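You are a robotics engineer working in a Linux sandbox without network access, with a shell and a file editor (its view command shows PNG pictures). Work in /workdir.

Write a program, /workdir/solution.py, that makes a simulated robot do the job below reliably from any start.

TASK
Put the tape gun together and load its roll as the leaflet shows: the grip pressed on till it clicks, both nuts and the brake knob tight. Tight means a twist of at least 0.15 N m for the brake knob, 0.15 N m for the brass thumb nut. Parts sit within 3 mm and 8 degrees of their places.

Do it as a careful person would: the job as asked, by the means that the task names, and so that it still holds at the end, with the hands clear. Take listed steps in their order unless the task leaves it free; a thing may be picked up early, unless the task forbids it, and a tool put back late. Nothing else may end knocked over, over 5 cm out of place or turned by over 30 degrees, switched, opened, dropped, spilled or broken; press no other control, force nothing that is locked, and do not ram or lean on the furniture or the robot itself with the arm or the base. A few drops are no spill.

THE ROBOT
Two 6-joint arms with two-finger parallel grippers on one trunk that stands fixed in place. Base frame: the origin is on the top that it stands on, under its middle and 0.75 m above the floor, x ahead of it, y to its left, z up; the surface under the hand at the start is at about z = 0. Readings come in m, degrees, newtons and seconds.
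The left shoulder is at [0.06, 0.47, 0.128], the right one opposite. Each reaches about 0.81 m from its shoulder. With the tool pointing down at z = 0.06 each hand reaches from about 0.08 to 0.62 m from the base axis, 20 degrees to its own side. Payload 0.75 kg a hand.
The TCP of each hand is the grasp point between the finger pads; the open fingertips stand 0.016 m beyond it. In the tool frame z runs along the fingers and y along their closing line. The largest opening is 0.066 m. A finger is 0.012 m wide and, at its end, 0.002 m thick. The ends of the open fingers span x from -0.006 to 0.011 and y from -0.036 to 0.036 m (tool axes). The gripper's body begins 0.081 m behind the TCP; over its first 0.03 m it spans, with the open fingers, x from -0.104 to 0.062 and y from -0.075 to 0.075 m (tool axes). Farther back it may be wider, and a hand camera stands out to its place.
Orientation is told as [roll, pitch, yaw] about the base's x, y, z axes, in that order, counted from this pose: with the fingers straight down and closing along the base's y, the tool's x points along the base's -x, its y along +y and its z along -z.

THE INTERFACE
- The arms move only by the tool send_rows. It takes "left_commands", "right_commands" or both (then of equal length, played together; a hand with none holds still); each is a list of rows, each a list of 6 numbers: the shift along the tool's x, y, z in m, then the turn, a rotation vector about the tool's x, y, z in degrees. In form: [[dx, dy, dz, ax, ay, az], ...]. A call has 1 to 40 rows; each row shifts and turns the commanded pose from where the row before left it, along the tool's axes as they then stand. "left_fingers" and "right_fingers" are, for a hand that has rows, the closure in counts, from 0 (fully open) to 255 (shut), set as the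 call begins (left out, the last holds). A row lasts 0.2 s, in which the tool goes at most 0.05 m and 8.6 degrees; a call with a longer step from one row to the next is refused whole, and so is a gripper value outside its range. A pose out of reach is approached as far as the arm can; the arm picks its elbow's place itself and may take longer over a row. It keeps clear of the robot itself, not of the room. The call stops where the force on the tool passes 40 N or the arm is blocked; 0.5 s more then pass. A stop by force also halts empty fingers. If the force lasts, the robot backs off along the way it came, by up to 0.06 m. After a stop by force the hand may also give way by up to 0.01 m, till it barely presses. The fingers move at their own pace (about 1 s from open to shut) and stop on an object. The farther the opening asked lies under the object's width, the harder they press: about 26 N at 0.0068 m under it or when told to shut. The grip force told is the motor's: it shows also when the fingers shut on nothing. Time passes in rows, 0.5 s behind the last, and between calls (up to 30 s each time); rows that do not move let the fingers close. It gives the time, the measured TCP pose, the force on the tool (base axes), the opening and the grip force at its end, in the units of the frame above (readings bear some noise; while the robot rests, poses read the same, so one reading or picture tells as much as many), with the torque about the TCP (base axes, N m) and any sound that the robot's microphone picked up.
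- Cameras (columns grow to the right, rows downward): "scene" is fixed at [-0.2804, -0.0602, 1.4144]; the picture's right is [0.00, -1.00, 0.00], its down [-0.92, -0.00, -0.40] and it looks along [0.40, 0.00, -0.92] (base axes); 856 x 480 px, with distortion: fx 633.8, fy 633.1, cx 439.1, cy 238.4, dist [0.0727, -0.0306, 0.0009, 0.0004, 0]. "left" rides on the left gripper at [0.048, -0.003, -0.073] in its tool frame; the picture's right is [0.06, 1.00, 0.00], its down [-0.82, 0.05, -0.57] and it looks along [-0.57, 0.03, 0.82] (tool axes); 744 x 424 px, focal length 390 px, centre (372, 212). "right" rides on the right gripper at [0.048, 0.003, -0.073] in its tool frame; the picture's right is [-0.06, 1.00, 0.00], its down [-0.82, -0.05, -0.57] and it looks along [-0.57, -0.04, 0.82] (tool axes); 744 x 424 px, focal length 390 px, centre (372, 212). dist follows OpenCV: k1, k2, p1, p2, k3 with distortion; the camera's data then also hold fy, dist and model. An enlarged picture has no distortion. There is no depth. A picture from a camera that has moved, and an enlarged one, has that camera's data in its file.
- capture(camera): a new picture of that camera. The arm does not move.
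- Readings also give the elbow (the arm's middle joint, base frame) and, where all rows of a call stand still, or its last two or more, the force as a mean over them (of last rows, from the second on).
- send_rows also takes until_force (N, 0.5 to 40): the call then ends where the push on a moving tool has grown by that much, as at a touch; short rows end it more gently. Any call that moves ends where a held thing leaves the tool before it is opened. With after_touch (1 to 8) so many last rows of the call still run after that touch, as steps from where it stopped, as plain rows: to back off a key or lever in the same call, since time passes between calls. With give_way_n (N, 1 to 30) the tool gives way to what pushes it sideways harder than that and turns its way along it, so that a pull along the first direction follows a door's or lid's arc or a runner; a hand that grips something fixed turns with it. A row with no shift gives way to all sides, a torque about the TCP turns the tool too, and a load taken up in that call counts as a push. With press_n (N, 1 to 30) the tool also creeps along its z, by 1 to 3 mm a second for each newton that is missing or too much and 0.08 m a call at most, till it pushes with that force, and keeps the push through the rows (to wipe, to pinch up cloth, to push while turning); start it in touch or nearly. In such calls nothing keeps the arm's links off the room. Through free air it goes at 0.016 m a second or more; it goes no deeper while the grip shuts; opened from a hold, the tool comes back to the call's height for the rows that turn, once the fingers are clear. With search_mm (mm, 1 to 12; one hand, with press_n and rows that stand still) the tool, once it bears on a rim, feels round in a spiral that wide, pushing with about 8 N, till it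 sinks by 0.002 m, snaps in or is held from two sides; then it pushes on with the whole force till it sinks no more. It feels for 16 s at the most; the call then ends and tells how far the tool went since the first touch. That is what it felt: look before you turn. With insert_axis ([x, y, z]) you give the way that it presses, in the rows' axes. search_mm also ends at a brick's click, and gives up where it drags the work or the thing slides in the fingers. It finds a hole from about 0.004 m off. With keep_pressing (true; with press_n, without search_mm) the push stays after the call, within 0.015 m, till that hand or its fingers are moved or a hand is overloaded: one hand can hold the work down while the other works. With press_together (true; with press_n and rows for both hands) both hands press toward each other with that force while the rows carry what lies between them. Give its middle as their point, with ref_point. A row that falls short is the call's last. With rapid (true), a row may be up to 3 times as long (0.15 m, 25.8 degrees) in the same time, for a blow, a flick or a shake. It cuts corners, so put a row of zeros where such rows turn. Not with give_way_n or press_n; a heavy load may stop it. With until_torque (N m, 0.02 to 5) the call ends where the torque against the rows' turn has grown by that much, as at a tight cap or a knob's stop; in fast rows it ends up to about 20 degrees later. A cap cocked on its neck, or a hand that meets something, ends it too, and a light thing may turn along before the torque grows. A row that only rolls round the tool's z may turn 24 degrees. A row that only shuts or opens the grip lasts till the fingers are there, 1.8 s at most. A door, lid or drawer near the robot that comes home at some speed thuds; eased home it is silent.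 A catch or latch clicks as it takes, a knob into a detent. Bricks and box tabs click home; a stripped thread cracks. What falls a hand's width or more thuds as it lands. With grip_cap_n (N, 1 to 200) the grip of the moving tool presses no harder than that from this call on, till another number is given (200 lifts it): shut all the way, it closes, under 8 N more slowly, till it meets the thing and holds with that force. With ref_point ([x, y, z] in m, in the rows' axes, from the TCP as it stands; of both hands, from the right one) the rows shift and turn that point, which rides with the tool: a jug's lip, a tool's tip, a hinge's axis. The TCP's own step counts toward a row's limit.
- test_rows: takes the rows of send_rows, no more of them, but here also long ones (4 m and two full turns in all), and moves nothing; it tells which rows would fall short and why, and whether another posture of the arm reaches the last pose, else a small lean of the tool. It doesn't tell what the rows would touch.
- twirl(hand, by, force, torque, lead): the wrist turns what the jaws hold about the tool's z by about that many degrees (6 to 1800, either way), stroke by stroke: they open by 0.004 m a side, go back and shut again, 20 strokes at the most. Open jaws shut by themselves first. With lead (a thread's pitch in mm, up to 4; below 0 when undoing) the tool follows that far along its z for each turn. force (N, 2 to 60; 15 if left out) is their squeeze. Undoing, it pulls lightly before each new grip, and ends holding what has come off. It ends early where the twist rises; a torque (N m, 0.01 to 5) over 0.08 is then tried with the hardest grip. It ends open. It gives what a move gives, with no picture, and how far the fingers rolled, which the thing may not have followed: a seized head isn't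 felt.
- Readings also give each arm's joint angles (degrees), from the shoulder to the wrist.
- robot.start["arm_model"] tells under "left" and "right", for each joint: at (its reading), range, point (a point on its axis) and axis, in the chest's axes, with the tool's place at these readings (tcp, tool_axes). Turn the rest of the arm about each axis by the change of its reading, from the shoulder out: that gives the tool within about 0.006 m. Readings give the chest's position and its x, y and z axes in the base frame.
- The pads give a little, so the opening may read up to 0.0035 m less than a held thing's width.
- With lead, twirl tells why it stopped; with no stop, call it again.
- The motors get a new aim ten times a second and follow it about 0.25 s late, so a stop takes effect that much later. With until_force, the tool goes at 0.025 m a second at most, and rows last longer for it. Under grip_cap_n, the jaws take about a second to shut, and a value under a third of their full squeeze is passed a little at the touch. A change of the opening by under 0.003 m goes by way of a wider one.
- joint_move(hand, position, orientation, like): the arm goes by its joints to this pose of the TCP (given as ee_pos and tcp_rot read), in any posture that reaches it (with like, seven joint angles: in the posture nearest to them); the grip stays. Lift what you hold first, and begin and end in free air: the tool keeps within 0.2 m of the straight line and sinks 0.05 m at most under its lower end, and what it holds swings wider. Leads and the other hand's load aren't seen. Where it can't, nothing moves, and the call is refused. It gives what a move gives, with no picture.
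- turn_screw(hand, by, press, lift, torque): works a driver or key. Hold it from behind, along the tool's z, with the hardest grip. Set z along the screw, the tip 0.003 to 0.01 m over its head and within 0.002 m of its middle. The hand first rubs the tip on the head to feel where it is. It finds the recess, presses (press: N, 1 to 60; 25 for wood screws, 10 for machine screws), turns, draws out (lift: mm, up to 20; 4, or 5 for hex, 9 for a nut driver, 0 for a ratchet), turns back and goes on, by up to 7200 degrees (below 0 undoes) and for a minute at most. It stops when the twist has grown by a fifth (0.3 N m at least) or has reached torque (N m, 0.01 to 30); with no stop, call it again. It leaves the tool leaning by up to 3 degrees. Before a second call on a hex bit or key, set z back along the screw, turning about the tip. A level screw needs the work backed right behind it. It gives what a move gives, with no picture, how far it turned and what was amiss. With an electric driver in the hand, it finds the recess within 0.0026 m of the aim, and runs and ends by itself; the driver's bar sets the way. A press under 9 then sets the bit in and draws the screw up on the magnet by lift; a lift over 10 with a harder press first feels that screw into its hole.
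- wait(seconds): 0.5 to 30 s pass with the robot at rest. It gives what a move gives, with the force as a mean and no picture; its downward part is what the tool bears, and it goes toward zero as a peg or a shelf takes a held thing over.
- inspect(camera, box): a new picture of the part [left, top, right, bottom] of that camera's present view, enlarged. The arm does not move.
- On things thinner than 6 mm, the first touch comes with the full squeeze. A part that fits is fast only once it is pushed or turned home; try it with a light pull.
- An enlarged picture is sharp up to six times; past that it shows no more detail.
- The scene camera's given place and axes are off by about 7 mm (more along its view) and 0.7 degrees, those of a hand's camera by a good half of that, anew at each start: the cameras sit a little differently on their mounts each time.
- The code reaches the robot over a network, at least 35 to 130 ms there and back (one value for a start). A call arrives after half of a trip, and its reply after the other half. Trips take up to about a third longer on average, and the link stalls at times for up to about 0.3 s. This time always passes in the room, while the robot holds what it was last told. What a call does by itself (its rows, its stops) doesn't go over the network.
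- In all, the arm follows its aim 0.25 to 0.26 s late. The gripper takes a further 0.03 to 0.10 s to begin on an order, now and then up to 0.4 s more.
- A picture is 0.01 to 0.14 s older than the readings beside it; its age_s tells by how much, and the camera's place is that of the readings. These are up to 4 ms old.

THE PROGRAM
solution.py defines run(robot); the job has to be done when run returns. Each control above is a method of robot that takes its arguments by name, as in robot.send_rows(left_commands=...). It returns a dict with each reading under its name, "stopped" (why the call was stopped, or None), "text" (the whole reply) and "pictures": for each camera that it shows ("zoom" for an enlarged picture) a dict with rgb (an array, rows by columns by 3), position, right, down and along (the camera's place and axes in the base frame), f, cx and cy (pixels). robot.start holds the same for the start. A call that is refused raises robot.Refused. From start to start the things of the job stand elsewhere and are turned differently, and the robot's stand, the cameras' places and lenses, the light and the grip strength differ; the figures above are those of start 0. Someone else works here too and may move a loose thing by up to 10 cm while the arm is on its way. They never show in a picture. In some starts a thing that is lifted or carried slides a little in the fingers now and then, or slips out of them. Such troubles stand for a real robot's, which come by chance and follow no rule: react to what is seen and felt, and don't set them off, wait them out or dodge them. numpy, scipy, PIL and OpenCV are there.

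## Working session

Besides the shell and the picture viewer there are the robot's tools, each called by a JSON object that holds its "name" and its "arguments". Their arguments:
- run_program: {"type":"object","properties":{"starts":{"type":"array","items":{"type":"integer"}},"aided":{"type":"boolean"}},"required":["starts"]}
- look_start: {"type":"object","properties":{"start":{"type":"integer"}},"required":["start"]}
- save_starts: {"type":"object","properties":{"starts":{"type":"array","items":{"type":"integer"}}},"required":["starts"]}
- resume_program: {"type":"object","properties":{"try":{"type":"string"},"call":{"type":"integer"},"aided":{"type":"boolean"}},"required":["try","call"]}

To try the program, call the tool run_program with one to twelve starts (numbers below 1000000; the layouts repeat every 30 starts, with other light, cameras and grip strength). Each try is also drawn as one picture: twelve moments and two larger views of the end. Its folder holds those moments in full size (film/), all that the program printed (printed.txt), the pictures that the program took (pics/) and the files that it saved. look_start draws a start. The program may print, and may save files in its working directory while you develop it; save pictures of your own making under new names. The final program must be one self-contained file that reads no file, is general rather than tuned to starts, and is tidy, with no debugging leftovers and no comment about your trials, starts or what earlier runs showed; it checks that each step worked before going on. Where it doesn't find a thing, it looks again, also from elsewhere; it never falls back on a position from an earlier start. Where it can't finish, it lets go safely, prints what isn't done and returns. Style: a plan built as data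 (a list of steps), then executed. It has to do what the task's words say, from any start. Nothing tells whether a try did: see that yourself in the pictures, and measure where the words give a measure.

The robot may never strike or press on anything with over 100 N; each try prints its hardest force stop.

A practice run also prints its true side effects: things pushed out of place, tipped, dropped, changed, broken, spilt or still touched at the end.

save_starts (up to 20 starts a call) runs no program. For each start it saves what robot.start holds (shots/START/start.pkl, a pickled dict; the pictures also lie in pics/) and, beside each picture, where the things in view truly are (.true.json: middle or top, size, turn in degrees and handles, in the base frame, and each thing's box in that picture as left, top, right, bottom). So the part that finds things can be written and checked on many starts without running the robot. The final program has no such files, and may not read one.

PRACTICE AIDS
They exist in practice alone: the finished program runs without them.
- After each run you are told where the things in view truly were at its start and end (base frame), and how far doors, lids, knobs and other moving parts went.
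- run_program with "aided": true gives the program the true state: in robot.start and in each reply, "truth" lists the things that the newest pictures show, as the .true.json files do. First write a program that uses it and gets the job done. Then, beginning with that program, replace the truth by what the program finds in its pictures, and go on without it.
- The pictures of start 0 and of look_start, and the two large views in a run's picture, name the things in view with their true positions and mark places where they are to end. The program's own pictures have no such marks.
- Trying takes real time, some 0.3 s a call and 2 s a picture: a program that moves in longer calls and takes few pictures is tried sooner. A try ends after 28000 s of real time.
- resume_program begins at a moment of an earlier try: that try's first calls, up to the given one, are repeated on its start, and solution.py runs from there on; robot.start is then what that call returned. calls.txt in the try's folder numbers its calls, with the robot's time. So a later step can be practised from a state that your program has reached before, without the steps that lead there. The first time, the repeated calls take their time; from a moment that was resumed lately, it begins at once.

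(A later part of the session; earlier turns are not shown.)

```bash
cd /workdir; sed -n '/STEP 17/,/STEP 20/p' runs/017_start5/log.txt | grep -v "frame in None\|fingers \|approach" | cut -c1-190 | head -120
```

```text
795 1235s STEP 17 put the brake spring on
796 1240s travel left [220. 360. 240.] yaw -0 floor 121 miss [-0.7 2.8 2.1]
797 1242s travel right [201.9 -343.7 71.9] yaw -15 floor 52 miss [-0.5 -1.4 -1.8]
798 1242s discover right spring True 0.84/61 [196.5 -344.8 6.2] est-true [-2.5 -0.8 -1.8] tilt est 0.0 true 0 yaw -86.0
800 1243s track right fits 1 spring 0.74/54, right 1.00/80
800 1243s spring in None [196.4 -344.7 6.7] tiltxy [0. -0.1] yaw -15.0 est-true [-2.6 -0.7 -1.3] tilt est 0.1 true 0 yaw -86.0
804 1248s sink miss [0.2 -0.3 -4.7] turn [0.1 -0.1 -0.2] push 2.3 aside [-0.7 -1.1] w 25.6 F [0.4 1.7 2.]
805 1248s track right fits 1 spring 0.62/45
805 1248s spring in None [196.4 -344.7 7.3] tiltxy [0.1 -0.1] yaw -15.0 est-true [-2.6 -0.7 -0.7] tilt est 0.1 true 0 yaw -86.0
806 1249s settle miss [0.2 0.1 -0.7] turn [0.1 -0.1 -0.2] push 1.4 aside [-0.5 -0.9] w 25.6 F [0.4 -0.2 2.]
808 1252s lift 25 z 68.1 push -7.2
809 1252s track right fits 12 spring 0.76/48
809 1252s spring in right [4. 1.1 22.2] tiltxy [-11. -4.1] yaw 0.6 est-true [-3.5 0.4 -3.5] tilt est 12.3 true 2 yaw -86.0
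810 1256s travel right [169.7 -69.4 47.5] yaw -4 floor 109 miss [-1.2 0.3 3.7]
815 1261s sink miss [0.3 0.1 2.2] turn [0.2 -0. -0.2] push -2.2 aside [0.5 0.1] w 12.2 F [0.8 0.9 1.5]
818 1264s lift 28 z 46.3 push -21.9
820 1269s travel right [220. -360. 240.] yaw -0 floor 106 miss [-1.4 -1.3 7.4]
821 1273s travel left [172.7 -70.4 65.3] yaw -4 floor 102 miss [0.4 -0.6 4.3]
822 1273s discover left spring True 0.86/63 [169.8 -72.9 -2.1] est-true [-3.2 0.1 -2.1] tilt est 0.0 true 0 yaw -76.0
824 1275s track left fits 1 spring 0.81/59, left 0.90/72
824 1275s spring in None [169.7 -72.9 -1.6] tiltxy [-0.1 -0.1] yaw 176.0 est-true [-3.3 0.1 -1.6] tilt est 0.1 true 0 yaw -76.0
828 1279s sink miss [0. 0.1 -4.3] turn [0.1 -0.1 -0.1] push -5.1 aside [1.5 -0.9] w 25.9 F [0.2 -1.1 0.7]
829 1279s track left fits 1 spring 0.70/51
829 1279s spring in None [169.7 -72.9 -1.4] tiltxy [-0.1 -0.1] yaw 176.0 est-true [-3.3 0.1 -1.4] tilt est 0.2 true 0 yaw -76.0
834 1290s settle miss [-0. -0.4 1.1] turn [-0.2 -0. 0.] push -6.9 aside [-0.6 -3.8] w 25.9 F [-1. 4.6 1.2]
837 1293s lift 25 z 39.2 push -27.4
838 1293s track left fits 12 spring 0.76/50
838 1293s spring in left [3.8 0.8 20.5] tiltxy [-9.7 -1.1] yaw -180.0 est-true [-3.9 0.5 -3.8] tilt est 10.9 true 2 yaw -77.0
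839 1297s travel left [297.7 67.9 146.9] yaw -4 floor 126 miss [1.1 0.3 20.8]
840 1297s track left fits 12 spring 0.70/46
840 1297s spring in left [3.8 0.9 20.4] tiltxy [-10.1 -1.4] yaw -179.9 est-true [-2.9 0.7 -3.3] tilt est 2.8 true 8 yaw -77.0
840 1297s track left fits 2 ~frame 0.88/9, grip 1.00/33, roll 0.96/27, disc 0.99/37
840 1297s disc in frame [-0.6 -0.5 61.] tiltxy [-0. -0.3] yaw 90.0 est-true [-3.7 -0.4 0.] tilt est 0.4 true 0 yaw -83.0
842 1300s track left fits 12 spring 0.74/49
842 1300s spring in left [3.7 0.8 20.6] tiltxy [-10. -1.3] yaw -179.9 est-true [-1.8 0.2 -2.7] tilt est 0.1 true 10 yaw -77.0
842 1300s track left fits 2 ~frame 1.00/11, grip 0.97/32, roll 0.96/24, disc 0.99/39
842 1300s disc in frame [-0.6 -0.5 61.1] tiltxy [-0. -0.4] yaw 90.0 est-true [-3.7 -0.3 0.1] tilt est 0.4 true 0 yaw -83.0
851 1320s settle miss [0.5 -0.9 1.7] turn [-0.3 -0.1 -0.] push -7.3 aside [1.5 -2.4] w 12.2 F [-0.7 0.7 0.3]
856 1325s sink miss [0.2 0.1 -20.3] turn [0.2 0.1 -0.1] push -1.5 aside [0.8 -1.1] w 12.2 F [-3. 2.2 8.8]
856 1325s sink miss [0.2 0.1 -20.3] turn [0.2 0.1 -0.1] push -1.5 aside [0.8 -1.1] w 12.2 F [-3. 2.2 8.8]
859 1330s sink miss [-0.7 0. -9.6] turn [0.3 0.2 0.1] push -0.2 aside [-0.3 -1.2] w 12.2 F [0. 0.5 7.1]
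860 1332s sink miss [-0.8 -0.3 -8.4] turn [0.3 0.4 -0.3] push -1.4 aside [-1. -1.5] w 12.2 F [-0.7 2.4 6.9]
861 1334s sink miss [-0.7 -0.5 -8.4] turn [-0. 0.2 -0.1] push -1.4 aside [-1.5 -1.9] w 12.2 F [1.6 -1.6 8.6]
861 1334s LOWERED spring height 8.4
865 1340s lift 28 z 129.4 push -25.4
867 1342s track left fits 2 ~frame 1.00/7, grip 0.91/29, spring 0.70/31, roll 0.98/41, disc 0.97/50
867 1342s disc in frame [-0.6 -0.5 61.1] tiltxy [-0. -0.4] yaw 90.0 est-true [-3.7 -0.3 0.1] tilt est 0.5 true 0 yaw -83.0
867 1342s STEP 18 start the brake knob
868 1346s travel left [220. 360. 240.] yaw -0 floor 122 miss [-4.1 1.6 7.]
869 1348s travel right [193.3 -289.4 79.9] yaw 4 floor 52 miss [-1. -0.4 -1.3]
870 1348s discover right knob True 1.00/69 [187.4 -294.8 8.6] est-true [-2.6 -0.8 0.6] tilt est 0.2 true 0 yaw -86.0
872 1350s track right fits 1 knob 1.00/71, right 1.00/80
872 1350s knob in None [187.6 -294.9 8.5] tiltxy [0.3 0.1] yaw -85.6 est-true [-2.4 -0.9 0.5] tilt est 0.3 true 0 yaw -86.0
876 1354s sink miss [-0.4 -0.7 -4.9] turn [-0. -0.2 0.] push 0.6 aside [-1. -1.1] w 43.8 F [-0.4 0.3 1.3]
877 1354s track right fits 1 knob 1.00/72
877 1354s knob in None [187.6 -294.9 8.5] tiltxy [0.5 0.1] yaw -85.6 est-true [-2.4 -0.9 0.5] tilt est 0.5 true 0 yaw -86.0
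883 1367s settle miss [0.5 -0.1 0.6] turn [0.2 -0.3 0.3] push -6.0 aside [1.8 1.9] w 43.8 F [1.4 1.2 -1.3]
885 1370s lift 25 z 66.0 push -9.5
886 1370s track right fits 1 knob 0.89/63
886 1370s knob in right [-0.5 -0. 18.5] tiltxy [-0.5 0.1] yaw 89.7 est-true [-2.3 -0.6 0.9] tilt est 1.3 true 1 yaw -86.0
887 1373s travel right [169.4 -70. 43.5] yaw -5 floor 104 miss [-1.3 -0.6 3.]
892 1378s sink miss [0.8 -0.3 0.2] turn [0.3 -0.1 0.] push -1.2 aside [2.3 -0.8] w 32.6 F [-0.4 -1.8 14.9]
895 1382s lift 33 z 52.0 push -21.2
897 1386s travel right [220. -360. 240.] yaw -0 floor 52 miss [1.4 -2.9 9.1]
898 1390s travel left [169.2 -69.7 71.4] yaw -4 floor 102 miss [0.6 -1.8 6.]
899 1390s discover left knob True 1.00/71 [168.2 -73.4 0.1] est-true [-3.8 -0.4 0.1] tilt est 0.2 true 0 yaw -93.0
901 1391s track left fits 1 knob 1.00/71, left 0.85/68
901 1391s knob in None [168.1 -73.3 0.] tiltxy [0.4 -0.] yaw -93.3 est-true [-3.9 -0.3 0.] tilt est 0.4 true 0 yaw -93.0
906 1397s sink miss [0. 0.6 -4.4] turn [0.1 -0. 0.1] push -4.5 aside [1.9 -0.2] w 43.8 F [0.1 -1. 2.8]
907 1397s track left fits 1 knob 1.00/72
907 1397s knob in None [168.1 -73.3 0.1] tiltxy [0.6 0.] yaw -93.3 est-true [-3.9 -0.3 0.1] tilt est 0.6 true 0 yaw -93.0
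908 1398s settle miss [0.5 -0.6 -0.9] turn [-0.1 -0. 0.1] push -5.3 aside [2.4 -1.] w 43.8 F [-0.3 -1. 0.9]
911 1402s lift 25 z 44.2 push -29.5
912 1402s track left fits 1 knob 0.89/64
912 1402s knob in left [-0.6 -0. 19.9] tiltxy [-0.9 0.3] yaw 90.2 est-true [-3.2 -0.1 0.7] tilt est 2.5 true 2 yaw -94.0
913 1405s travel left [296.9 68.2 145.9] yaw -4 floor 124 miss [1.1 -0.6 23.5]
914 1405s track left fits 1 knob 0.83/60
914 1405s knob in left [-0.6 -0. 19.9] tiltxy [-1.1 0.5] yaw 90.2 est-true [-3.8 -0.4 1.] tilt est 2.7 true 2 yaw -94.0
914 1405s track left fits 2 ~frame 1.00/6, grip 1.00/52, roll 0.95/21, disc 1.00/25
914 1405s disc in frame [-0.6 -0.5 61.1] tiltxy [-0. -0.4] yaw 90.0 est-true [-3.7 -0.4 0.1] tilt est 0.5 true 0 yaw -83.0
916 1406s track left fits 1 knob 0.85/61
916 1406s knob in left [-0.6 -0. 19.9] tiltxy [-1. 0.5] yaw 90.2 est-true [-2.9 -1. -0.] tilt est 0.3 true 1 yaw -94.0
916 1406s track left fits 2 ~frame 1.00/4, grip 1.00/57, ~spring 0.69/11, roll 0.95/19, disc 1.00/26
916 1406s disc in frame [-0.6 -0.5 61.1] tiltxy [-0. -0.4] yaw 90.0 est-true [-3.6 -0.6 0.1] tilt est 0.4 true 0 yaw -83.0
924 1423s settle miss [0.3 0.3 0.1] turn [0.1 0.2 0.1] push -4.6 aside [2. -0.9] w 32.6 F [0.3 -1. 1.1]
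928 1427s sink miss [0.1 0.2 -13.1] turn [0.2 0.3 0.1] push -1.5 aside [2.3 -0.5] w 32.6 F [-1.4 0.5 2.1]
929 1428s sink miss [-0.3 0.2 -10.] turn [0.2 0.2 0.1] push -2.6 aside [2. -0.3] w 32.6 F [-0.2 0.1 6.9]
929 1428s LOWERED knob height 10.0
930 1431s roll 207 of 207 wrist 150 twist 0.02 F [0.5 0. 6.5] w 32.6
933 1436s lift 33 z 141.4 push -23.9
935 1436s track left fits 2 frame 1.00/25, guide roller 0.89/37, press roller 0.94/18, wiper 0.88/85, side bar 1.00/44, first nut 0.94/17, second nut 0.82/51, knob 1.00/71, roll 1.00/45, dis
935 1436s disc in frame [-0.5 -0.3 60.9] tiltxy [-0. -0.4] yaw 90.0 est-true [-4.4 -0.3 -0.1] tilt est 0.5 true 0 yaw -83.0
935 1436s STEP 19 tighten the brake knob
936 1444s travel left [220. 360. 240.] yaw -0 floor 132 miss [-0.2 1.3 6.5]
937 1448s travel right [288. -108.5 82.6] yaw -95 floor 59 miss [2.2 3. 8.]
938 1448s track right fits 2 ~frame 0.00/0, grip 1.00/52
938 1448s disc in frame [-0.5 -0.4 60.9] tiltxy [-0. -0.4] yaw 90.0 est-true [-4. -0.2 -0.1] tilt est 0.5 true 0 yaw -83.0
943 1454s sink miss [2.2 1.1 -5.] turn [0.3 -0.6 -0.3] push -4.7 aside [3.3 0.] w 65.9 F [-1. -0.9 1.1]
944 1454s track right fits 2 ~frame 0.00/0, grip 1.00/45
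944 1454s disc in frame [-0.5 -0.4 60.9] tiltxy [-0. -0.4] yaw 90.0 est-true [-3.9 -0.6 -0.1] tilt est 0.5 true 0 yaw -83.0
947 1461s settle miss [0.6 0.6 1.3] turn [-0.3 0.1 -0.2] push -5.6 aside [2. -0.1] w 65.9 F [0.3 0.6 1.]
949 1465s travel left [297.4 67.9 153.2] yaw -20 floor 132 miss [1.1 -2.6 6.6]
950 1465s track left fits 2 ~frame 1.00/9, grip 0.81/40, knob 1.00/68, roll 0.98/47, disc 1.00/50
950 1465s disc in frame [-0.5 -0.4 61.] tiltxy [-0.1 -0.4] yaw 90.0 est-true [-3.1 -0.5 -0.] tilt est 0.5 true 0 yaw -84.0
957 1473s sink miss [-0.4 0. -2.1] turn [0.1 -0.1 -0.1] push -2.9 aside [0.6 -1.] w 44.8 F [0.6 0.4 2.3]
959 1474s track left fits 2 ~frame 1.00/9, grip 0.97/34, knob 1.00/68, roll 0.94/31, disc 1.00/27
959 1474s disc in frame [-0.5 -0.4 60.9] tiltxy [-0.1 -0.4] yaw 90.0 est-true [-3.3 -0.5 -0.1] tilt est 0.5 true 0 yaw -84.0
960 1477s roll -109 of -109 wrist -149 twist -0.03 F [0.4 -1.4 1.] w 44.8
960 1477s settle miss [0.1 -0.6 0.5] turn [0.1 -0.2 0.] push -5.4 aside [1.3 -1.7] w 44.8 F [0.4 -1.4 1.]
962 1486s roll 299 of 299 wrist 150 twist 0.03 F [-0.9 2.2 -0.1] w 32.6
964 1487s track left fits 2 frame 0.95/19, ~grip 0.81/8, guide roller 0.98/28, wiper 0.95/85, side bar 1.00/25, second nut 0.90/56, knob 1.00/71, roll 0.97/29, disc 0.96/26
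964 1487s disc in frame [-0.5 -0.3 60.9] tiltxy [-0.1 -0.3] yaw 90.0 est-true [-4.4 -0.2 -0.1] tilt est 0.4 true 0 yaw -83.0
965 1491s roll -300 of -300 wrist -150 twist 0.00 F [-2.5 2.6 -0.5] w 44.8
965 1491s settle miss [-0.9 0.1 1.3] turn [0. -0.4 0.] push -7.4 aside [1.4 -1.1] w 44.8 F [-2.5 2.6 -0.5]
967 1501s roll 300 of 300 wrist 150 twist 0.00 F [1.3 -1.8 2.9] w 32.6
969 1502s track left fits 2 frame 0.95/19, ~grip 0.81/8, guide roller 0.95/26, wiper 0.91/80, side bar 1.00/25, second nut 0.94/58, knob 1.00/71, roll 0.97/29, disc 0.93/25
969 1502s disc in frame [-0.5 -0.2 60.9] tiltxy [-0.1 -0.3] yaw 90.0 est-true [-4.6 -0.2 -0.1] tilt est 0.4 true 0 yaw -83.0
970 1506s roll -300 of -300 wrist -150 twist -0.06 F [0.1 0.5 -0.3] w 44.8
974 1514s settle miss [0.5 -0.4 1.5] turn [-0.4 -0.5 0.] push -18.7 aside [2.5 -1.7] w 44.8 F [0.4 1.2 -1.9]
976 1524s roll 300 of 300 wrist 150 twist 0.02 F [-1.1 -0.2 -0.2] w 32.6
```

```bash
cd /workdir; for s in 1 24; do echo == $s; grep -B14 -A6 "heard: pop" runs/017_start$s/log.txt | grep -v "frame in None" | cut -c1-200; done; grep -n "pop" runs/017_start24/calls.txt | head -3; sed -n '/STEP 10/,/roll/p' runs/017_start1/log.txt | grep -v " in " | cut -c1-170
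```

```text
== 1
431 710s track left fits 2 frame 0.98/44, guide roller 1.00/34, press roller 0.99/26, ~wiper 0.80/9, side bar 0.93/90, first nut 0.90/56
431 710s first nut in frame [75. -71.9 64.6] tiltxy [0.1 -0.3] yaw 95.9 est-true [-0.5 4. 0.6] tilt est 0.3 true 0 yaw -58.0
432 714s roll -285 of -285 wrist -135 twist -0.01 F [-0.5 0. -0.1] w 36.5
432 714s settle miss [0.3 -0.3 0.6] turn [-0.2 0. -0.] push -11.7 aside [0.5 -2.5] w 36.5 F [-0.5 0. -0.1]
433 715s fingers 0.0 -> 22.5 33.0
434 723s roll 285 of 285 wrist 150 twist 0.03 F [-0.3 0.6 -0.4] w 22.5
435 724s fingers 37.0 -> 36.5 0.0
436 724s track left fits 2 frame 1.00/45, guide roller 1.00/35, press roller 0.95/26, ~wiper 0.90/10, side bar 0.93/90, first nut 0.94/58
436 724s first nut in frame [75. -72. 63.8] tiltxy [0.3 0.1] yaw 170.9 est-true [-0.7 4.2 0.8] tilt est 0.3 true 0 yaw 17.0
437 728s roll -285 of -285 wrist -135 twist -0.01 F [-0.2 0.6 0.5] w 36.5
437 728s settle miss [-0.2 -0.3 0.5] turn [-0.2 -0. 0.] push -12.3 aside [0.2 -2.7] w 36.5 F [-0.2 0.6 0.5]
438 729s fingers 0.0 -> 22.5 33.1
439 733s ! send_rows stopped in row 15 (left hand): the torque grew by the amount asked; the commanded pose is now the measured one [heard: pop]
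440 734s roll 118 of 285 wrist -17 twist -0.09 F [0.9 0.8 -6.9] w 22.3
441 735s fingers 37.0 -> 37.2 0.1
442 735s track left fits 2 frame 0.98/43, grip 0.77/51, side bar 0.93/25, first nut 0.94/58
442 735s first nut in frame [74.9 -72. 63.4] tiltxy [-0.1 -0.5] yaw 53.1 est-true [0.6 3.6 0.4] tilt est 0.5 true 0 yaw -94.0
443 736s roll -23 of -23 wrist -40 twist -0.04 F [2.3 -3. -0.9] w 37.2
== 24
437 640s track right fits 2 frame 1.00/22, grip 1.00/75, side bar 0.90/26, first nut 0.81/50
437 640s first nut in frame [74.8 -71.4 69.] tiltxy [-0.4 0.] yaw -166.5 est-true [3.2 0.3 0.] tilt est 0.4 true 0 yaw -160.0
437 640s STEP 10 tighten the first nut
438 644s travel right [344.3 -85. 82.5] yaw -99 floor 107 miss [2. 1.1 1.]
439 644s track right fits 2 ~frame 0.00/0, grip 1.00/57
439 644s first nut in frame [74.8 -71.4 69.] tiltxy [-0.4 0.] yaw -166.5 est-true [2.4 0. 0.] tilt est 0.4 true 0 yaw -160.0
440 646s approach miss [-0.4 -0.2 0.1] turn [-0. -0.4 -0.1] push -1.1 aside [1.5 0.9] w 66.0 F [0.5 0.2 1.5]
443 649s sink miss [-0.7 0.4 -5.8] turn [-0.1 -0.3 0.2] push -1.1 aside [-0.7 1.] w 66.0 F [0.3 0.4 2.4]
444 649s track right fits 2 ~frame 0.00/0, grip 0.96/44
444 649s first nut in frame [74.8 -71.4 69.] tiltxy [-0.4 0.] yaw -166.5 est-true [2.3 0. 0.] tilt est 0.4 true 0 yaw -160.0
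445 650s settle miss [-0.3 0.8 -1.7] turn [0. -0.3 0.2] push -1.7 aside [-0.8 1.7] w 66.0 F [0.5 0.5 1.1]
446 652s ! send_rows None [heard: pop]
446 652s fingers 0.0 -> 33.5 33.0
447 655s travel left [283.3 27. 133.5] yaw -20 floor 107 miss [-1.9 -2.5 6.5]
448 655s track left fits 2 frame 1.00/53, grip 1.00/69, wiper 1.00/22, side bar 0.69/20, first nut 0.87/54
448 655s first nut in frame [75. -71.6 68.4] tiltxy [-0.4 -0.3] yaw -166.5 est-true [3.3 0.8 -0.6] tilt est 0.5 true 0 yaw -160.0
449 656s fingers 37.0 -> 37.0 0.1
361 564s STEP 10 tighten the first nut
362 568s travel right [377.6 -76. 82.5] yaw -85 floor 107 miss [1.4 -1.4 5.3]
363 568s track right fits 2 ~frame 0.00/0, grip 1.00/55
364 569s approach miss [-0.5 0.1 -0.7] turn [-0.3 -0.1 -0.3] push -4.6 aside [1. -1.3] w 65.9 F [0.5 0.2 0.8]
368 574s sink miss [-0. 0.2 -4.2] turn [-0.1 -0.1 0.2] push -5.0 aside [-0.4 0.4] w 65.9 F [0.8 0.2 1.1]
369 574s track right fits 2 ~frame 0.00/0, grip 0.98/42
370 575s settle miss [0.3 0.4 -1.9] turn [-0. -0.1 0.2] push -4.8 aside [0. 0.8] w 65.9 F [-0.3 0.4 1.6]
371 576s fingers 0.0 -> 33.6 33.0
372 580s travel left [291.8 19.4 133.8] yaw -20 floor 108 miss [0.2 -2.8 7.2]
373 580s track left fits 2 frame 1.00/51, grip 0.87/79, side bar 0.66/19, first nut 0.95/59
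374 581s fingers 37.0 -> 36.8 0.1
375 582s approach miss [-0. 2. -4.3] turn [0.3 0.1 -0.] push -3.0 aside [0.4 -0.6] w 36.8 F [0.1 -1.8 0.8]
379 587s sink miss [-0.2 0.1 -2.7] turn [-0.1 0.3 0.2] push -2.3 aside [-0.7 -1.2] w 36.8 F [0.7 -0.5 1.8]
380 588s fingers 37.0 -> 36.8 0.2
381 588s track left fits 2 frame 1.00/40, grip 1.00/62, side bar 0.59/17, first nut 0.94/58
382 590s roll -90 of -90 wrist -135 twist -0.04 F [0. 0.2 -0.1] w 36.8
```

```bash
cd /workdir; ls; ls dev dev/src runs; wc -l dev/src/*.py
```

```text
dev
pics
runs
shots
solution.py
start0
dev:
build.py
core.py
exbase.py
fitfinger.py
fitfinger2.py
fitframe.py
fitframe2.py
fitkin.py
fitshape.py
geo.py
hooks.py
ov.py
sheet.py
src
src_v1
viz.py

dev/src:
a_geometry.py
b_shapes.py
c_world.py
d_arm.py
e_job.py
f_plan.py

runs:
003_start4
004_start4
005_start4
006_start4
007_start17
007_start24
007_start9
008_start17
009_start4
010_start17
010_start2
011_start4
011_start9
012_start17
012_start4
013_start4
014_start4
015_start0
017_start1
017_start15
017_start24
017_start5
  146 dev/src/a_geometry.py
  245 dev/src/b_shapes.py
  345 dev/src/c_world.py
  165 dev/src/d_arm.py
  564 dev/src/e_job.py
   57 dev/src/f_plan.py
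 1522 total
```

```bash
cd /workdir; cat dev/src/a_geometry.py dev/src/b_shapes.py
```

```text
"""Puts the tape gun together as its leaflet shows.

The hand cameras match the outlines of known shapes. One Kalman filter holds
the places of all things together with the errors of the arms' joints and of
the cameras' mounts. The job is a list of steps (PLAN), each checked by sight
or by feel before the next begins. Lengths are in metres, in shapes in mm.
"""
import copy
from dataclasses import dataclass

import cv2
import numpy as np
from scipy.spatial import ConvexHull
from scipy.spatial.transform import Rotation

MM = 0.001
DEG = np.pi / 180
HANDS = ("right", "left")
SIDE = {"left": 1, "right": -1}
OTHER = {"left": "right", "right": "left"}


class Trouble(Exception):
    """A step did not work out."""


# ------------------------------------------------------------------ poses

def pose(rotation=np.eye(3), position=(0, 0, 0)):
    matrix = np.eye(4)
    matrix[:3, :3] = rotation
    matrix[:3, 3] = position
    return matrix


def shift(x=0.0, y=0.0, z=0.0):
    return pose(position=(x, y, z))


def about_z(angle):
    c, s = np.cos(angle), np.sin(angle)
    return np.array([[c, -s, 0, 0], [s, c, 0, 0], [0, 0, 1, 0], [0, 0, 0, 1]])


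def about_y(angle):
    c, s = np.cos(angle), np.sin(angle)
    return np.array([[c, 0, s, 0], [0, 1, 0, 0], [-s, 0, c, 0], [0, 0, 0, 1]])


def motion(six):
    """The pose made of a shift and a rotation vector."""
    return pose(cv2.Rodrigues(np.array(six[3:], float))[0], six[:3])


def rotation_vector(matrix):
    return Rotation.from_matrix(matrix[:3, :3]).as_rotvec()


def inverse(matrix):
    back = matrix[:3, :3].T
    return pose(back, -back @ matrix[:3, 3])


def moved(matrix, points):
    return points @ matrix[:3, :3].T + matrix[:3, 3]


def heading(matrix):
    """The turn about the vertical, taken from the y axis: right for things and for tools."""
    return np.arctan2(-matrix[0, 1], matrix[1, 1])


def distance(a, b):
    """How far apart two poses are, seen from above."""
    return np.linalg.norm(a[:2, 3] - b[:2, 3])


def lean(matrix):
    return np.arccos(np.clip(abs(matrix[2, 2]), 0, 1))


def wrapped(angle, period=2 * np.pi):
    return (angle + period / 2) % period - period / 2


def upright(position, yaw):
    return shift(*position) @ about_z(yaw)


def levelled(matrix):
    return upright(matrix[:3, 3], heading(matrix))


def between(a, b, share):
    turned = a[:3, :3] @ cv2.Rodrigues(rotation_vector(inverse(a) @ b) * share)[0]
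    return pose(turned, a[:3, 3] + share * (b[:3, 3] - a[:3, 3]))


def turned_about(point, vector):
    return shift(*point) @ motion([0, 0, 0, *vector]) @ shift(*-np.asarray(point))


def at_height(matrix, z):
    return shift(z=z - matrix[2, 3]) @ matrix


DOWN = pose(np.diag([-1.0, 1.0, -1.0]))


# ------------------------------------------------------------- kinematics

UPPER_ARM = (0.0595, 0.0, 0.3)
FOREARM = 0.3
HAND_LENGTH = 0.2
FULL_OPENING = 0.066
TIP_Z = 0.016          # the fingertips beyond the TCP
TIP_X = 0.003          # the middle of their width


def shoulder(hand):
    return np.array([0.06, 0.47 * SIDE[hand], 0.128])


def forward(hand, q):
    return (shift(*shoulder(hand)) @ about_z(q[0]) @ about_y(q[1]) @ shift(*UPPER_ARM) @ about_y(q[2])
            @ shift(z=FOREARM) @ about_z(q[3]) @ about_y(q[4]) @ about_z(q[5]) @ shift(z=HAND_LENGTH))


def joints_for(hand, tool):
    """The joints with the elbow up; beyond reach, those of the stretched arm."""
    wrist = (tool @ shift(z=-HAND_LENGTH))[:3, 3] - shoulder(hand)
    upper, kink = np.linalg.norm(UPPER_ARM), np.arctan2(UPPER_ARM[0], UPPER_ARM[2])
    bend = np.arccos(np.clip((wrist @ wrist - upper ** 2 - FOREARM ** 2) / (2 * upper * FOREARM), -1, 1))
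    waist = np.arctan2(wrist[1], wrist[0])
    lift = (np.arctan2(np.hypot(*wrist[:2]), wrist[2]) - kink
            - np.arctan2(FOREARM * np.sin(bend), upper + FOREARM * np.cos(bend)))
    rest = (about_z(waist) @ about_y(lift + bend + kink)).T @ tool
    return np.array([waist, lift, bend + kink, np.arctan2(rest[1, 2], rest[0, 2]),
                     np.arccos(np.clip(rest[2, 2], -1, 1)), np.arctan2(rest[2, 1], -rest[2, 0])])


def within_reach(hand, tool, elbow=36):
    q = joints_for(hand, tool) / DEG
    return q[2] > elbow and 15 < q[4] < 120 and abs(q[5]) < 168 and abs(q[3]) < 80


# ----------------------------------------------------------------- shapes

# How the colour steps at an outline, inside less outside; ANY takes every step.
ANY = (0, 0, 0)
BLUE = (-0.7, -0.1, 0.7)
RED = (0.7, -0.7, 0)
GREEN = (-0.4, 0.8, -0.4)
PALE = (0.2, 0.5, 0.85)
DARK = (-0.58, -0.58, -0.58)
BLACK = (-0.7, -0.7, -0.1)
DAYLIGHT = (-0.1, 0.1)


def circle(radius, x=0.0, y=0.0, corners=48):
    angles = np.arange(corners) * 2 * np.pi / corners
    return np.c_[x + radius * np.cos(angles), y + radius * np.sin(angles)]


def hull(*outlines):
    points = np.vstack(outlines)
    return points[ConvexHull(points).vertices]


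def rectangle(x0, y0, x1, y1, rounding=0.0):
    if not rounding:
        return np.array([[x0, y0], [x1, y0], [x1, y1], [x0, y1]], float)
    return hull(*[circle(rounding, x, y, 16)
                  for x, y in rectangle(x0 + rounding, y0 + rounding, x1 - rounding, y1 - rounding)])


def planes_round(points):
    """The faces of the convex body round these points, as rows of normal and offset."""
    return np.unique(ConvexHull(points).equations.round(6), axis=0)


def edge_rows(points, tangents, tint, weight):
    """Edge samples: place, direction (with the inside on its left), colour step and weight."""
    rows = np.empty((len(points), 10))
    rows[:, :3], rows[:, 3:6], rows[:, 6:9], rows[:, 9] = points, tangents, tint, weight
    return rows


class Rim:
    """A level outline that shows from everywhere above, as that of a bore."""
    planes = None

    def __init__(self, outline, z, tint=DARK, step=1.5, weight=1.0):
        self.corners, self.top, self.tint, self.weight = outline * MM, z * MM, tint, weight
        sides = np.roll(self.corners, -1, 0) - self.corners
        lengths = np.linalg.norm(sides, axis=1)
        ends = np.cumsum(lengths)
        count = max(12, round(ends[-1] / (step * MM)))
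        along = (np.arange(count) + 0.5) * ends[-1] / count
        side = np.searchsorted(ends, along)
        self.side_normals = np.c_[sides[:, 1], -sides[:, 0]] / lengths[:, None]
        self.xy = self.corners[side] + sides[side] * (1 - (ends[side] - along) / lengths[side])[:, None]
        self.normals = self.side_normals[side]
        self.step = step * MM

    def level_edge(self, chosen, z, tint, weight, outward=0.0):
        normals = self.normals[chosen]
        points = np.c_[self.xy[chosen] + normals * np.reshape(outward, (-1, 1)), np.broadcast_to(z, len(normals))]
        return edge_rows(points, np.c_[-normals[:, 1], normals[:, 0], np.zeros(len(normals))], tint, weight)

    def edges(self, eye):
        return self.level_edge(slice(None), self.top, self.tint, self.weight)


class Prism(Rim):
    """An upright body whose edges may be rounded (soft). The weights tell how far its near
    top edge (crease), near bottom edge (foot), far top edge and flanks are trusted."""

    def __init__(self, outline, bottom, top, tint=ANY, step=3.0, soft=0.0, crease=0.0, foot=1.0, far=1.0,
                 flank=1.0):
        super().__init__(outline, top, tint, step)
        self.bottom, self.soft = bottom * MM, soft * MM
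        self.crease, self.foot, self.far, self.flank = crease, foot, far, flank
        every = 3 if len(self.corners) >= 48 else 1
        wide, narrow = self.corners[::every], (self.corners - self.soft * self.side_normals)[::every]
        layers = (narrow, self.bottom), (wide, self.bottom + self.soft), (wide, self.top - self.soft), (narrow, self.top)
        self.planes = planes_round(np.vstack([np.c_[ring, np.full(len(ring), z)] for ring, z in layers]))

    def edges(self, eye):
        ahead = ((eye[:2] - self.xy) * self.normals).sum(1) + self.soft
        near = ahead > 0
        rows = [self.level_edge(near, self.top, ANY, self.crease)]
        for chosen, z, weight in (~near, self.top - self.soft, self.far), (near, self.bottom + self.soft, self.foot):
            slope = np.arctan2(-ahead[chosen], eye[2] - z)
            rows.append(self.level_edge(chosen, z + self.soft * np.sin(slope), self.tint, weight,
                                        self.soft * (np.cos(slope) - 1)))
        facing = ((eye[:2] - self.corners) * self.side_normals).sum(1) > 0
        heights = np.arange(self.bottom + self.soft + self.step, self.top - self.soft - self.step / 2, self.step)
        for corner in np.flatnonzero(facing != np.roll(facing, 1)):
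            points = np.c_[np.tile(self.corners[corner], (len(heights), 1)), heights]
            rows.append(edge_rows(points, (0, 0, -1 if facing[corner] else 1), self.tint, self.flank))
        return np.vstack(rows)


class Finger:
    """One finger (side +1 or -1) in the tool's frame, with the block it grows from."""

    def __init__(self, side, opening):
        def place(points):
            return (np.array(points, float) * MM + (0, opening / 2, 0)) * (1, side, 1)

        near, far, outer = (8.4, 0, 16), (-1.65, 0, 16), (8.4, 1.65, 16)
        far_root, outer_root = (-22.9, 5.85, -44), (20.3, 28.2, -44)
        self.planes = planes_round(place([near, far, outer, (-1.65, 1.65, 16), far_root, outer_root,
                                          (20.3, 5.85, -44), (-22.9, 28.2, -44)]))
        self.root = planes_round(place([(x, y, z) for x in (-23, 23) for y in (5, 50) for z in (-68, -40)]))
        rows = []
        for a, b, shares in ((outer_root, outer, np.linspace(0.35, 0.96, 16)), (near, far, np.linspace(0.2, 0.8, 8)),
                             (far, far_root, np.linspace(0.04, 0.9, 16))):
            a, b = place([a, b])
            rows.append(edge_rows(a + np.outer(shares, b - a), side * (b - a) / np.linalg.norm(b - a), BLACK, 1))
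        self.rows = np.vstack(rows)


@dataclass
class Paint:
    """The colour on a ring round a shape's origin: log red and log blue over green, and log brightness."""
    radius: float
    z: float
    hue: tuple
    brightness: float

    def matches(self, colours):
        logs = np.log(colours + 3)
        hue = np.stack([logs[..., 0] - logs[..., 1], logs[..., 2] - logs[..., 1]], -1) - DAYLIGHT
        wanted = np.array(self.hue)
        strength = np.clip(hue @ wanted / (wanted @ wanted + 1e-9), 0.25, 1.5)
        return ((np.linalg.norm(hue - strength[..., None] * wanted, axis=-1) < 0.17 + 0.15 * np.linalg.norm(wanted))
                & (np.abs(logs.mean(-1) - np.log(80) - self.brightness) < 0.75))


class Shape:
    def __init__(self, paint, *pieces):
        self.paint, self.pieces = paint, pieces
        bodies = [piece for piece in pieces if piece.planes is not None]
        self.solids = [piece.planes for piece in bodies]
        self.points = np.vstack([np.c_[piece.xy, np.full(len(piece.xy), z)]
                                 for piece in bodies for z in (piece.bottom, piece.top)])
        self.radius, self.height = np.hypot(*self.points.T[:2]).max(), self.points[:, 2].max()

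    def edges(self, eye):
        rows = np.vstack([piece.edges(eye) for piece in self.pieces])
        return rows[rows[:, 9] > 0]


def blocked(solids, eye, points, wider, higher):
    """Which points lie behind one of the solids, these made wider and higher by so much."""
    hidden = np.zeros(len(points), bool)
    for planes in solids:
        level = np.abs(planes[:, 2]) > 0.99
        offsets = planes[:, 3] - np.where(level, higher, wider)
        at_point, at_eye = points @ planes[:, :3].T + offsets, planes[:, :3] @ eye + offsets
        share = at_point / np.where(at_point == at_eye, 1e-12, at_point - at_eye)
        enter = np.where(at_point > 0, np.where(at_eye < 0, share, 2), 0).max(1)
        leave = np.where((at_point <= 0) & (at_eye > 0), share, 1).min(1)
        hidden |= enter < leave
    return hidden


def arm_of_bar(x, y):
    """Half of the side bar, without the edges that lie inside the other half."""
    piece = Prism(hull(circle(12), circle(12, x, y)), 0, 6, BLUE, step=2.5)
    along = piece.xy @ (x, y) / np.hypot(x, y) > 3.5 * MM
    piece.xy, piece.normals, piece.flank = piece.xy[along], piece.normals[along], 0
    return piece


# The frame has its origin under the axle and its x along the handle.
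CORNER_POST, MIDDLE_POST, INNER_POST, SHORT_POST = (-5, -128), (40, -110), (75, -72), (-5, -98)
PLATE_TOP, SHOULDER_TOP, STUD_TOP, PIN_TOP, AXLE_TOP, HANDLE_TOP, PEG_TOP = 3.8, 57, 74.5, 64.8, 96, 16, 24.5
PLATE = hull(circle(33.8), circle(13.9, *CORNER_POST), circle(20, *MIDDLE_POST), circle(13.9, *INNER_POST),
             [(105.2, -12), (83, 24.7), (105, 20)])
BAR_ENDS = [np.subtract(post, MIDDLE_POST) for post in (CORNER_POST, INNER_POST)]
KNOB_ANGLES = np.arange(72) * 5 * DEG
KNOB_OUTLINE = circle(1, corners=72) * (16.75 - 1.2 * np.cos(6 * KNOB_ANGLES))[:, None]


def post(place, radius, bottom, top):
    return Prism(circle(radius, *place), bottom, top, step=4, foot=0, far=0, flank=0.7)


SHAPES = {
    "frame": Shape(
        Paint(20, PLATE_TOP, (-0.7, 0.55), -0.4),
        Prism(PLATE, 0.8, PLATE_TOP, BLUE, step=4, flank=0),
        Prism(rectangle(83.5, -11.9, 187.7, 21.9, 4), 0, HANDLE_TOP, BLACK, step=4, soft=4, foot=0, flank=0),
        post((0, 0), 3.9, PLATE_TOP, AXLE_TOP - 2), post(SHORT_POST, 4.9, PLATE_TOP, 31),
        *[post(place, 4.95, PLATE_TOP, SHOULDER_TOP) for place in (CORNER_POST, MIDDLE_POST, INNER_POST)],
        *[post(place, 2.9, SHOULDER_TOP - 1, STUD_TOP - 1) for place in (CORNER_POST, INNER_POST)],
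        *[Prism(circle(3, x, 5), HANDLE_TOP, PEG_TOP - 3, step=1.5, foot=0, far=0) for x in (103, 168)]),
    "grip": Shape(
        Paint(8, 16, (1.1, 0.05), -0.4),
        Prism(rectangle(-52.6, -17, 52.6, 17, 4.5), 0, 16, RED, soft=4.5, flank=0.5)),
    "guide roller": Shape(
        Paint(7.3, 52, (0, 0), 0.5),
        Prism(circle(9.1), 0, 52, step=2, soft=0.4, crease=0.3, foot=0.5), Rim(circle(5.5), 51.7)),
    "press roller": Shape(
        Paint(11, 52, (-0.06, 0.12), -0.75),
        Prism(circle(16), 0, 52, DARK, step=2.5, crease=0.3, foot=0.5), Rim(circle(5.5), 52)),
    "wiper": Shape(
        Paint(5, 52, (0.2, -1.05), -0.1),
        Prism(rectangle(-8.3, -24.8, 8.3, 24.8), 0, 52.2, step=2.5, soft=0.3, crease=0.2, foot=0.7),
        Prism(rectangle(-29.7, -21.8, -8, -19.5), 2.5, 49.8, foot=0.5, far=0.5, flank=0.5),
        Rim(circle(5.5, 0, -15), 52), Rim(circle(5.5, 0, 15), 52)),
    "side bar": Shape(
        Paint(7.5, 6, (-0.7, 0.55), -0.35),
        *[arm_of_bar(*end) for end in BAR_ENDS],
        *[Rim(circle(3.5, *end), 6, ANY, weight=0.7) for end in [(0, 0)] + BAR_ENDS]),
    "nut": Shape(
        Paint(8, 12.5, (0.25, -0.95), 0),
        Prism(circle(12), 4.9, 11.8, step=2), Prism(circle(7), 0, 4.9, foot=0, far=0, flank=0),
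        Rim(circle(3.2), 13, step=1)),
    "washer": Shape(
        Paint(12, 4, (-0.8, -0.35), -0.4),
        Prism(circle(20), 0, 4, GREEN, step=2.5, flank=0), Rim(circle(4.3), 4, ANY, weight=0.5)),
    "hub": Shape(
        Paint(7.7, 53, (0.7, -0.65), -0.1),
        Prism(circle(45), 0, 3, RED, step=4, flank=0),
        Prism(circle(11), 3, 53, step=2, crease=0.7, foot=0, flank=0), Rim(circle(4.3), 53)),
    "roll": Shape(
        Paint(48, 48, (0.4, -0.57), -0.35),
        Prism(circle(55), 0, 48, step=5, crease=0.5, foot=0.5), Rim(circle(41), 48, PALE, step=4),
        Rim(circle(38), 48, ANY, step=4, weight=0.5)),
    "disc": Shape(
        Paint(28, 3, (0, 0), 0.5),
        Prism(circle(43), 0, 3, PALE, step=4, flank=0),
        Prism(circle(12), 3, 10, step=2.5, foot=0, far=0.5, flank=0), Rim(circle(4.3), 10)),
    "spring": Shape(
        Paint(5.8, 11.5, (0, 0), 0.45),
        Prism(circle(6.3), 0, 11.5, foot=0, far=0, flank=0),
        Rim(circle(6.3), 11.5, PALE, step=1), Rim(circle(5.2), 11.5, step=1)),
    "knob": Shape(
        Paint(10, 16, (-0.08, 0.13), -0.7),
        Prism(KNOB_OUTLINE, 4.4, 15.6, BLACK, step=2, foot=0.5, flank=0),
        Prism(circle(8), 0, 4.4, foot=0, far=0, flank=0), Rim(circle(4.3), 16, step=1)),
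}

# The turn, in degrees, after which a shape looks the same; 0 for round ones.
PERIOD = {"frame": 360, "grip": 180, "wiper": 360, "side bar": 360, "knob": 60}
```

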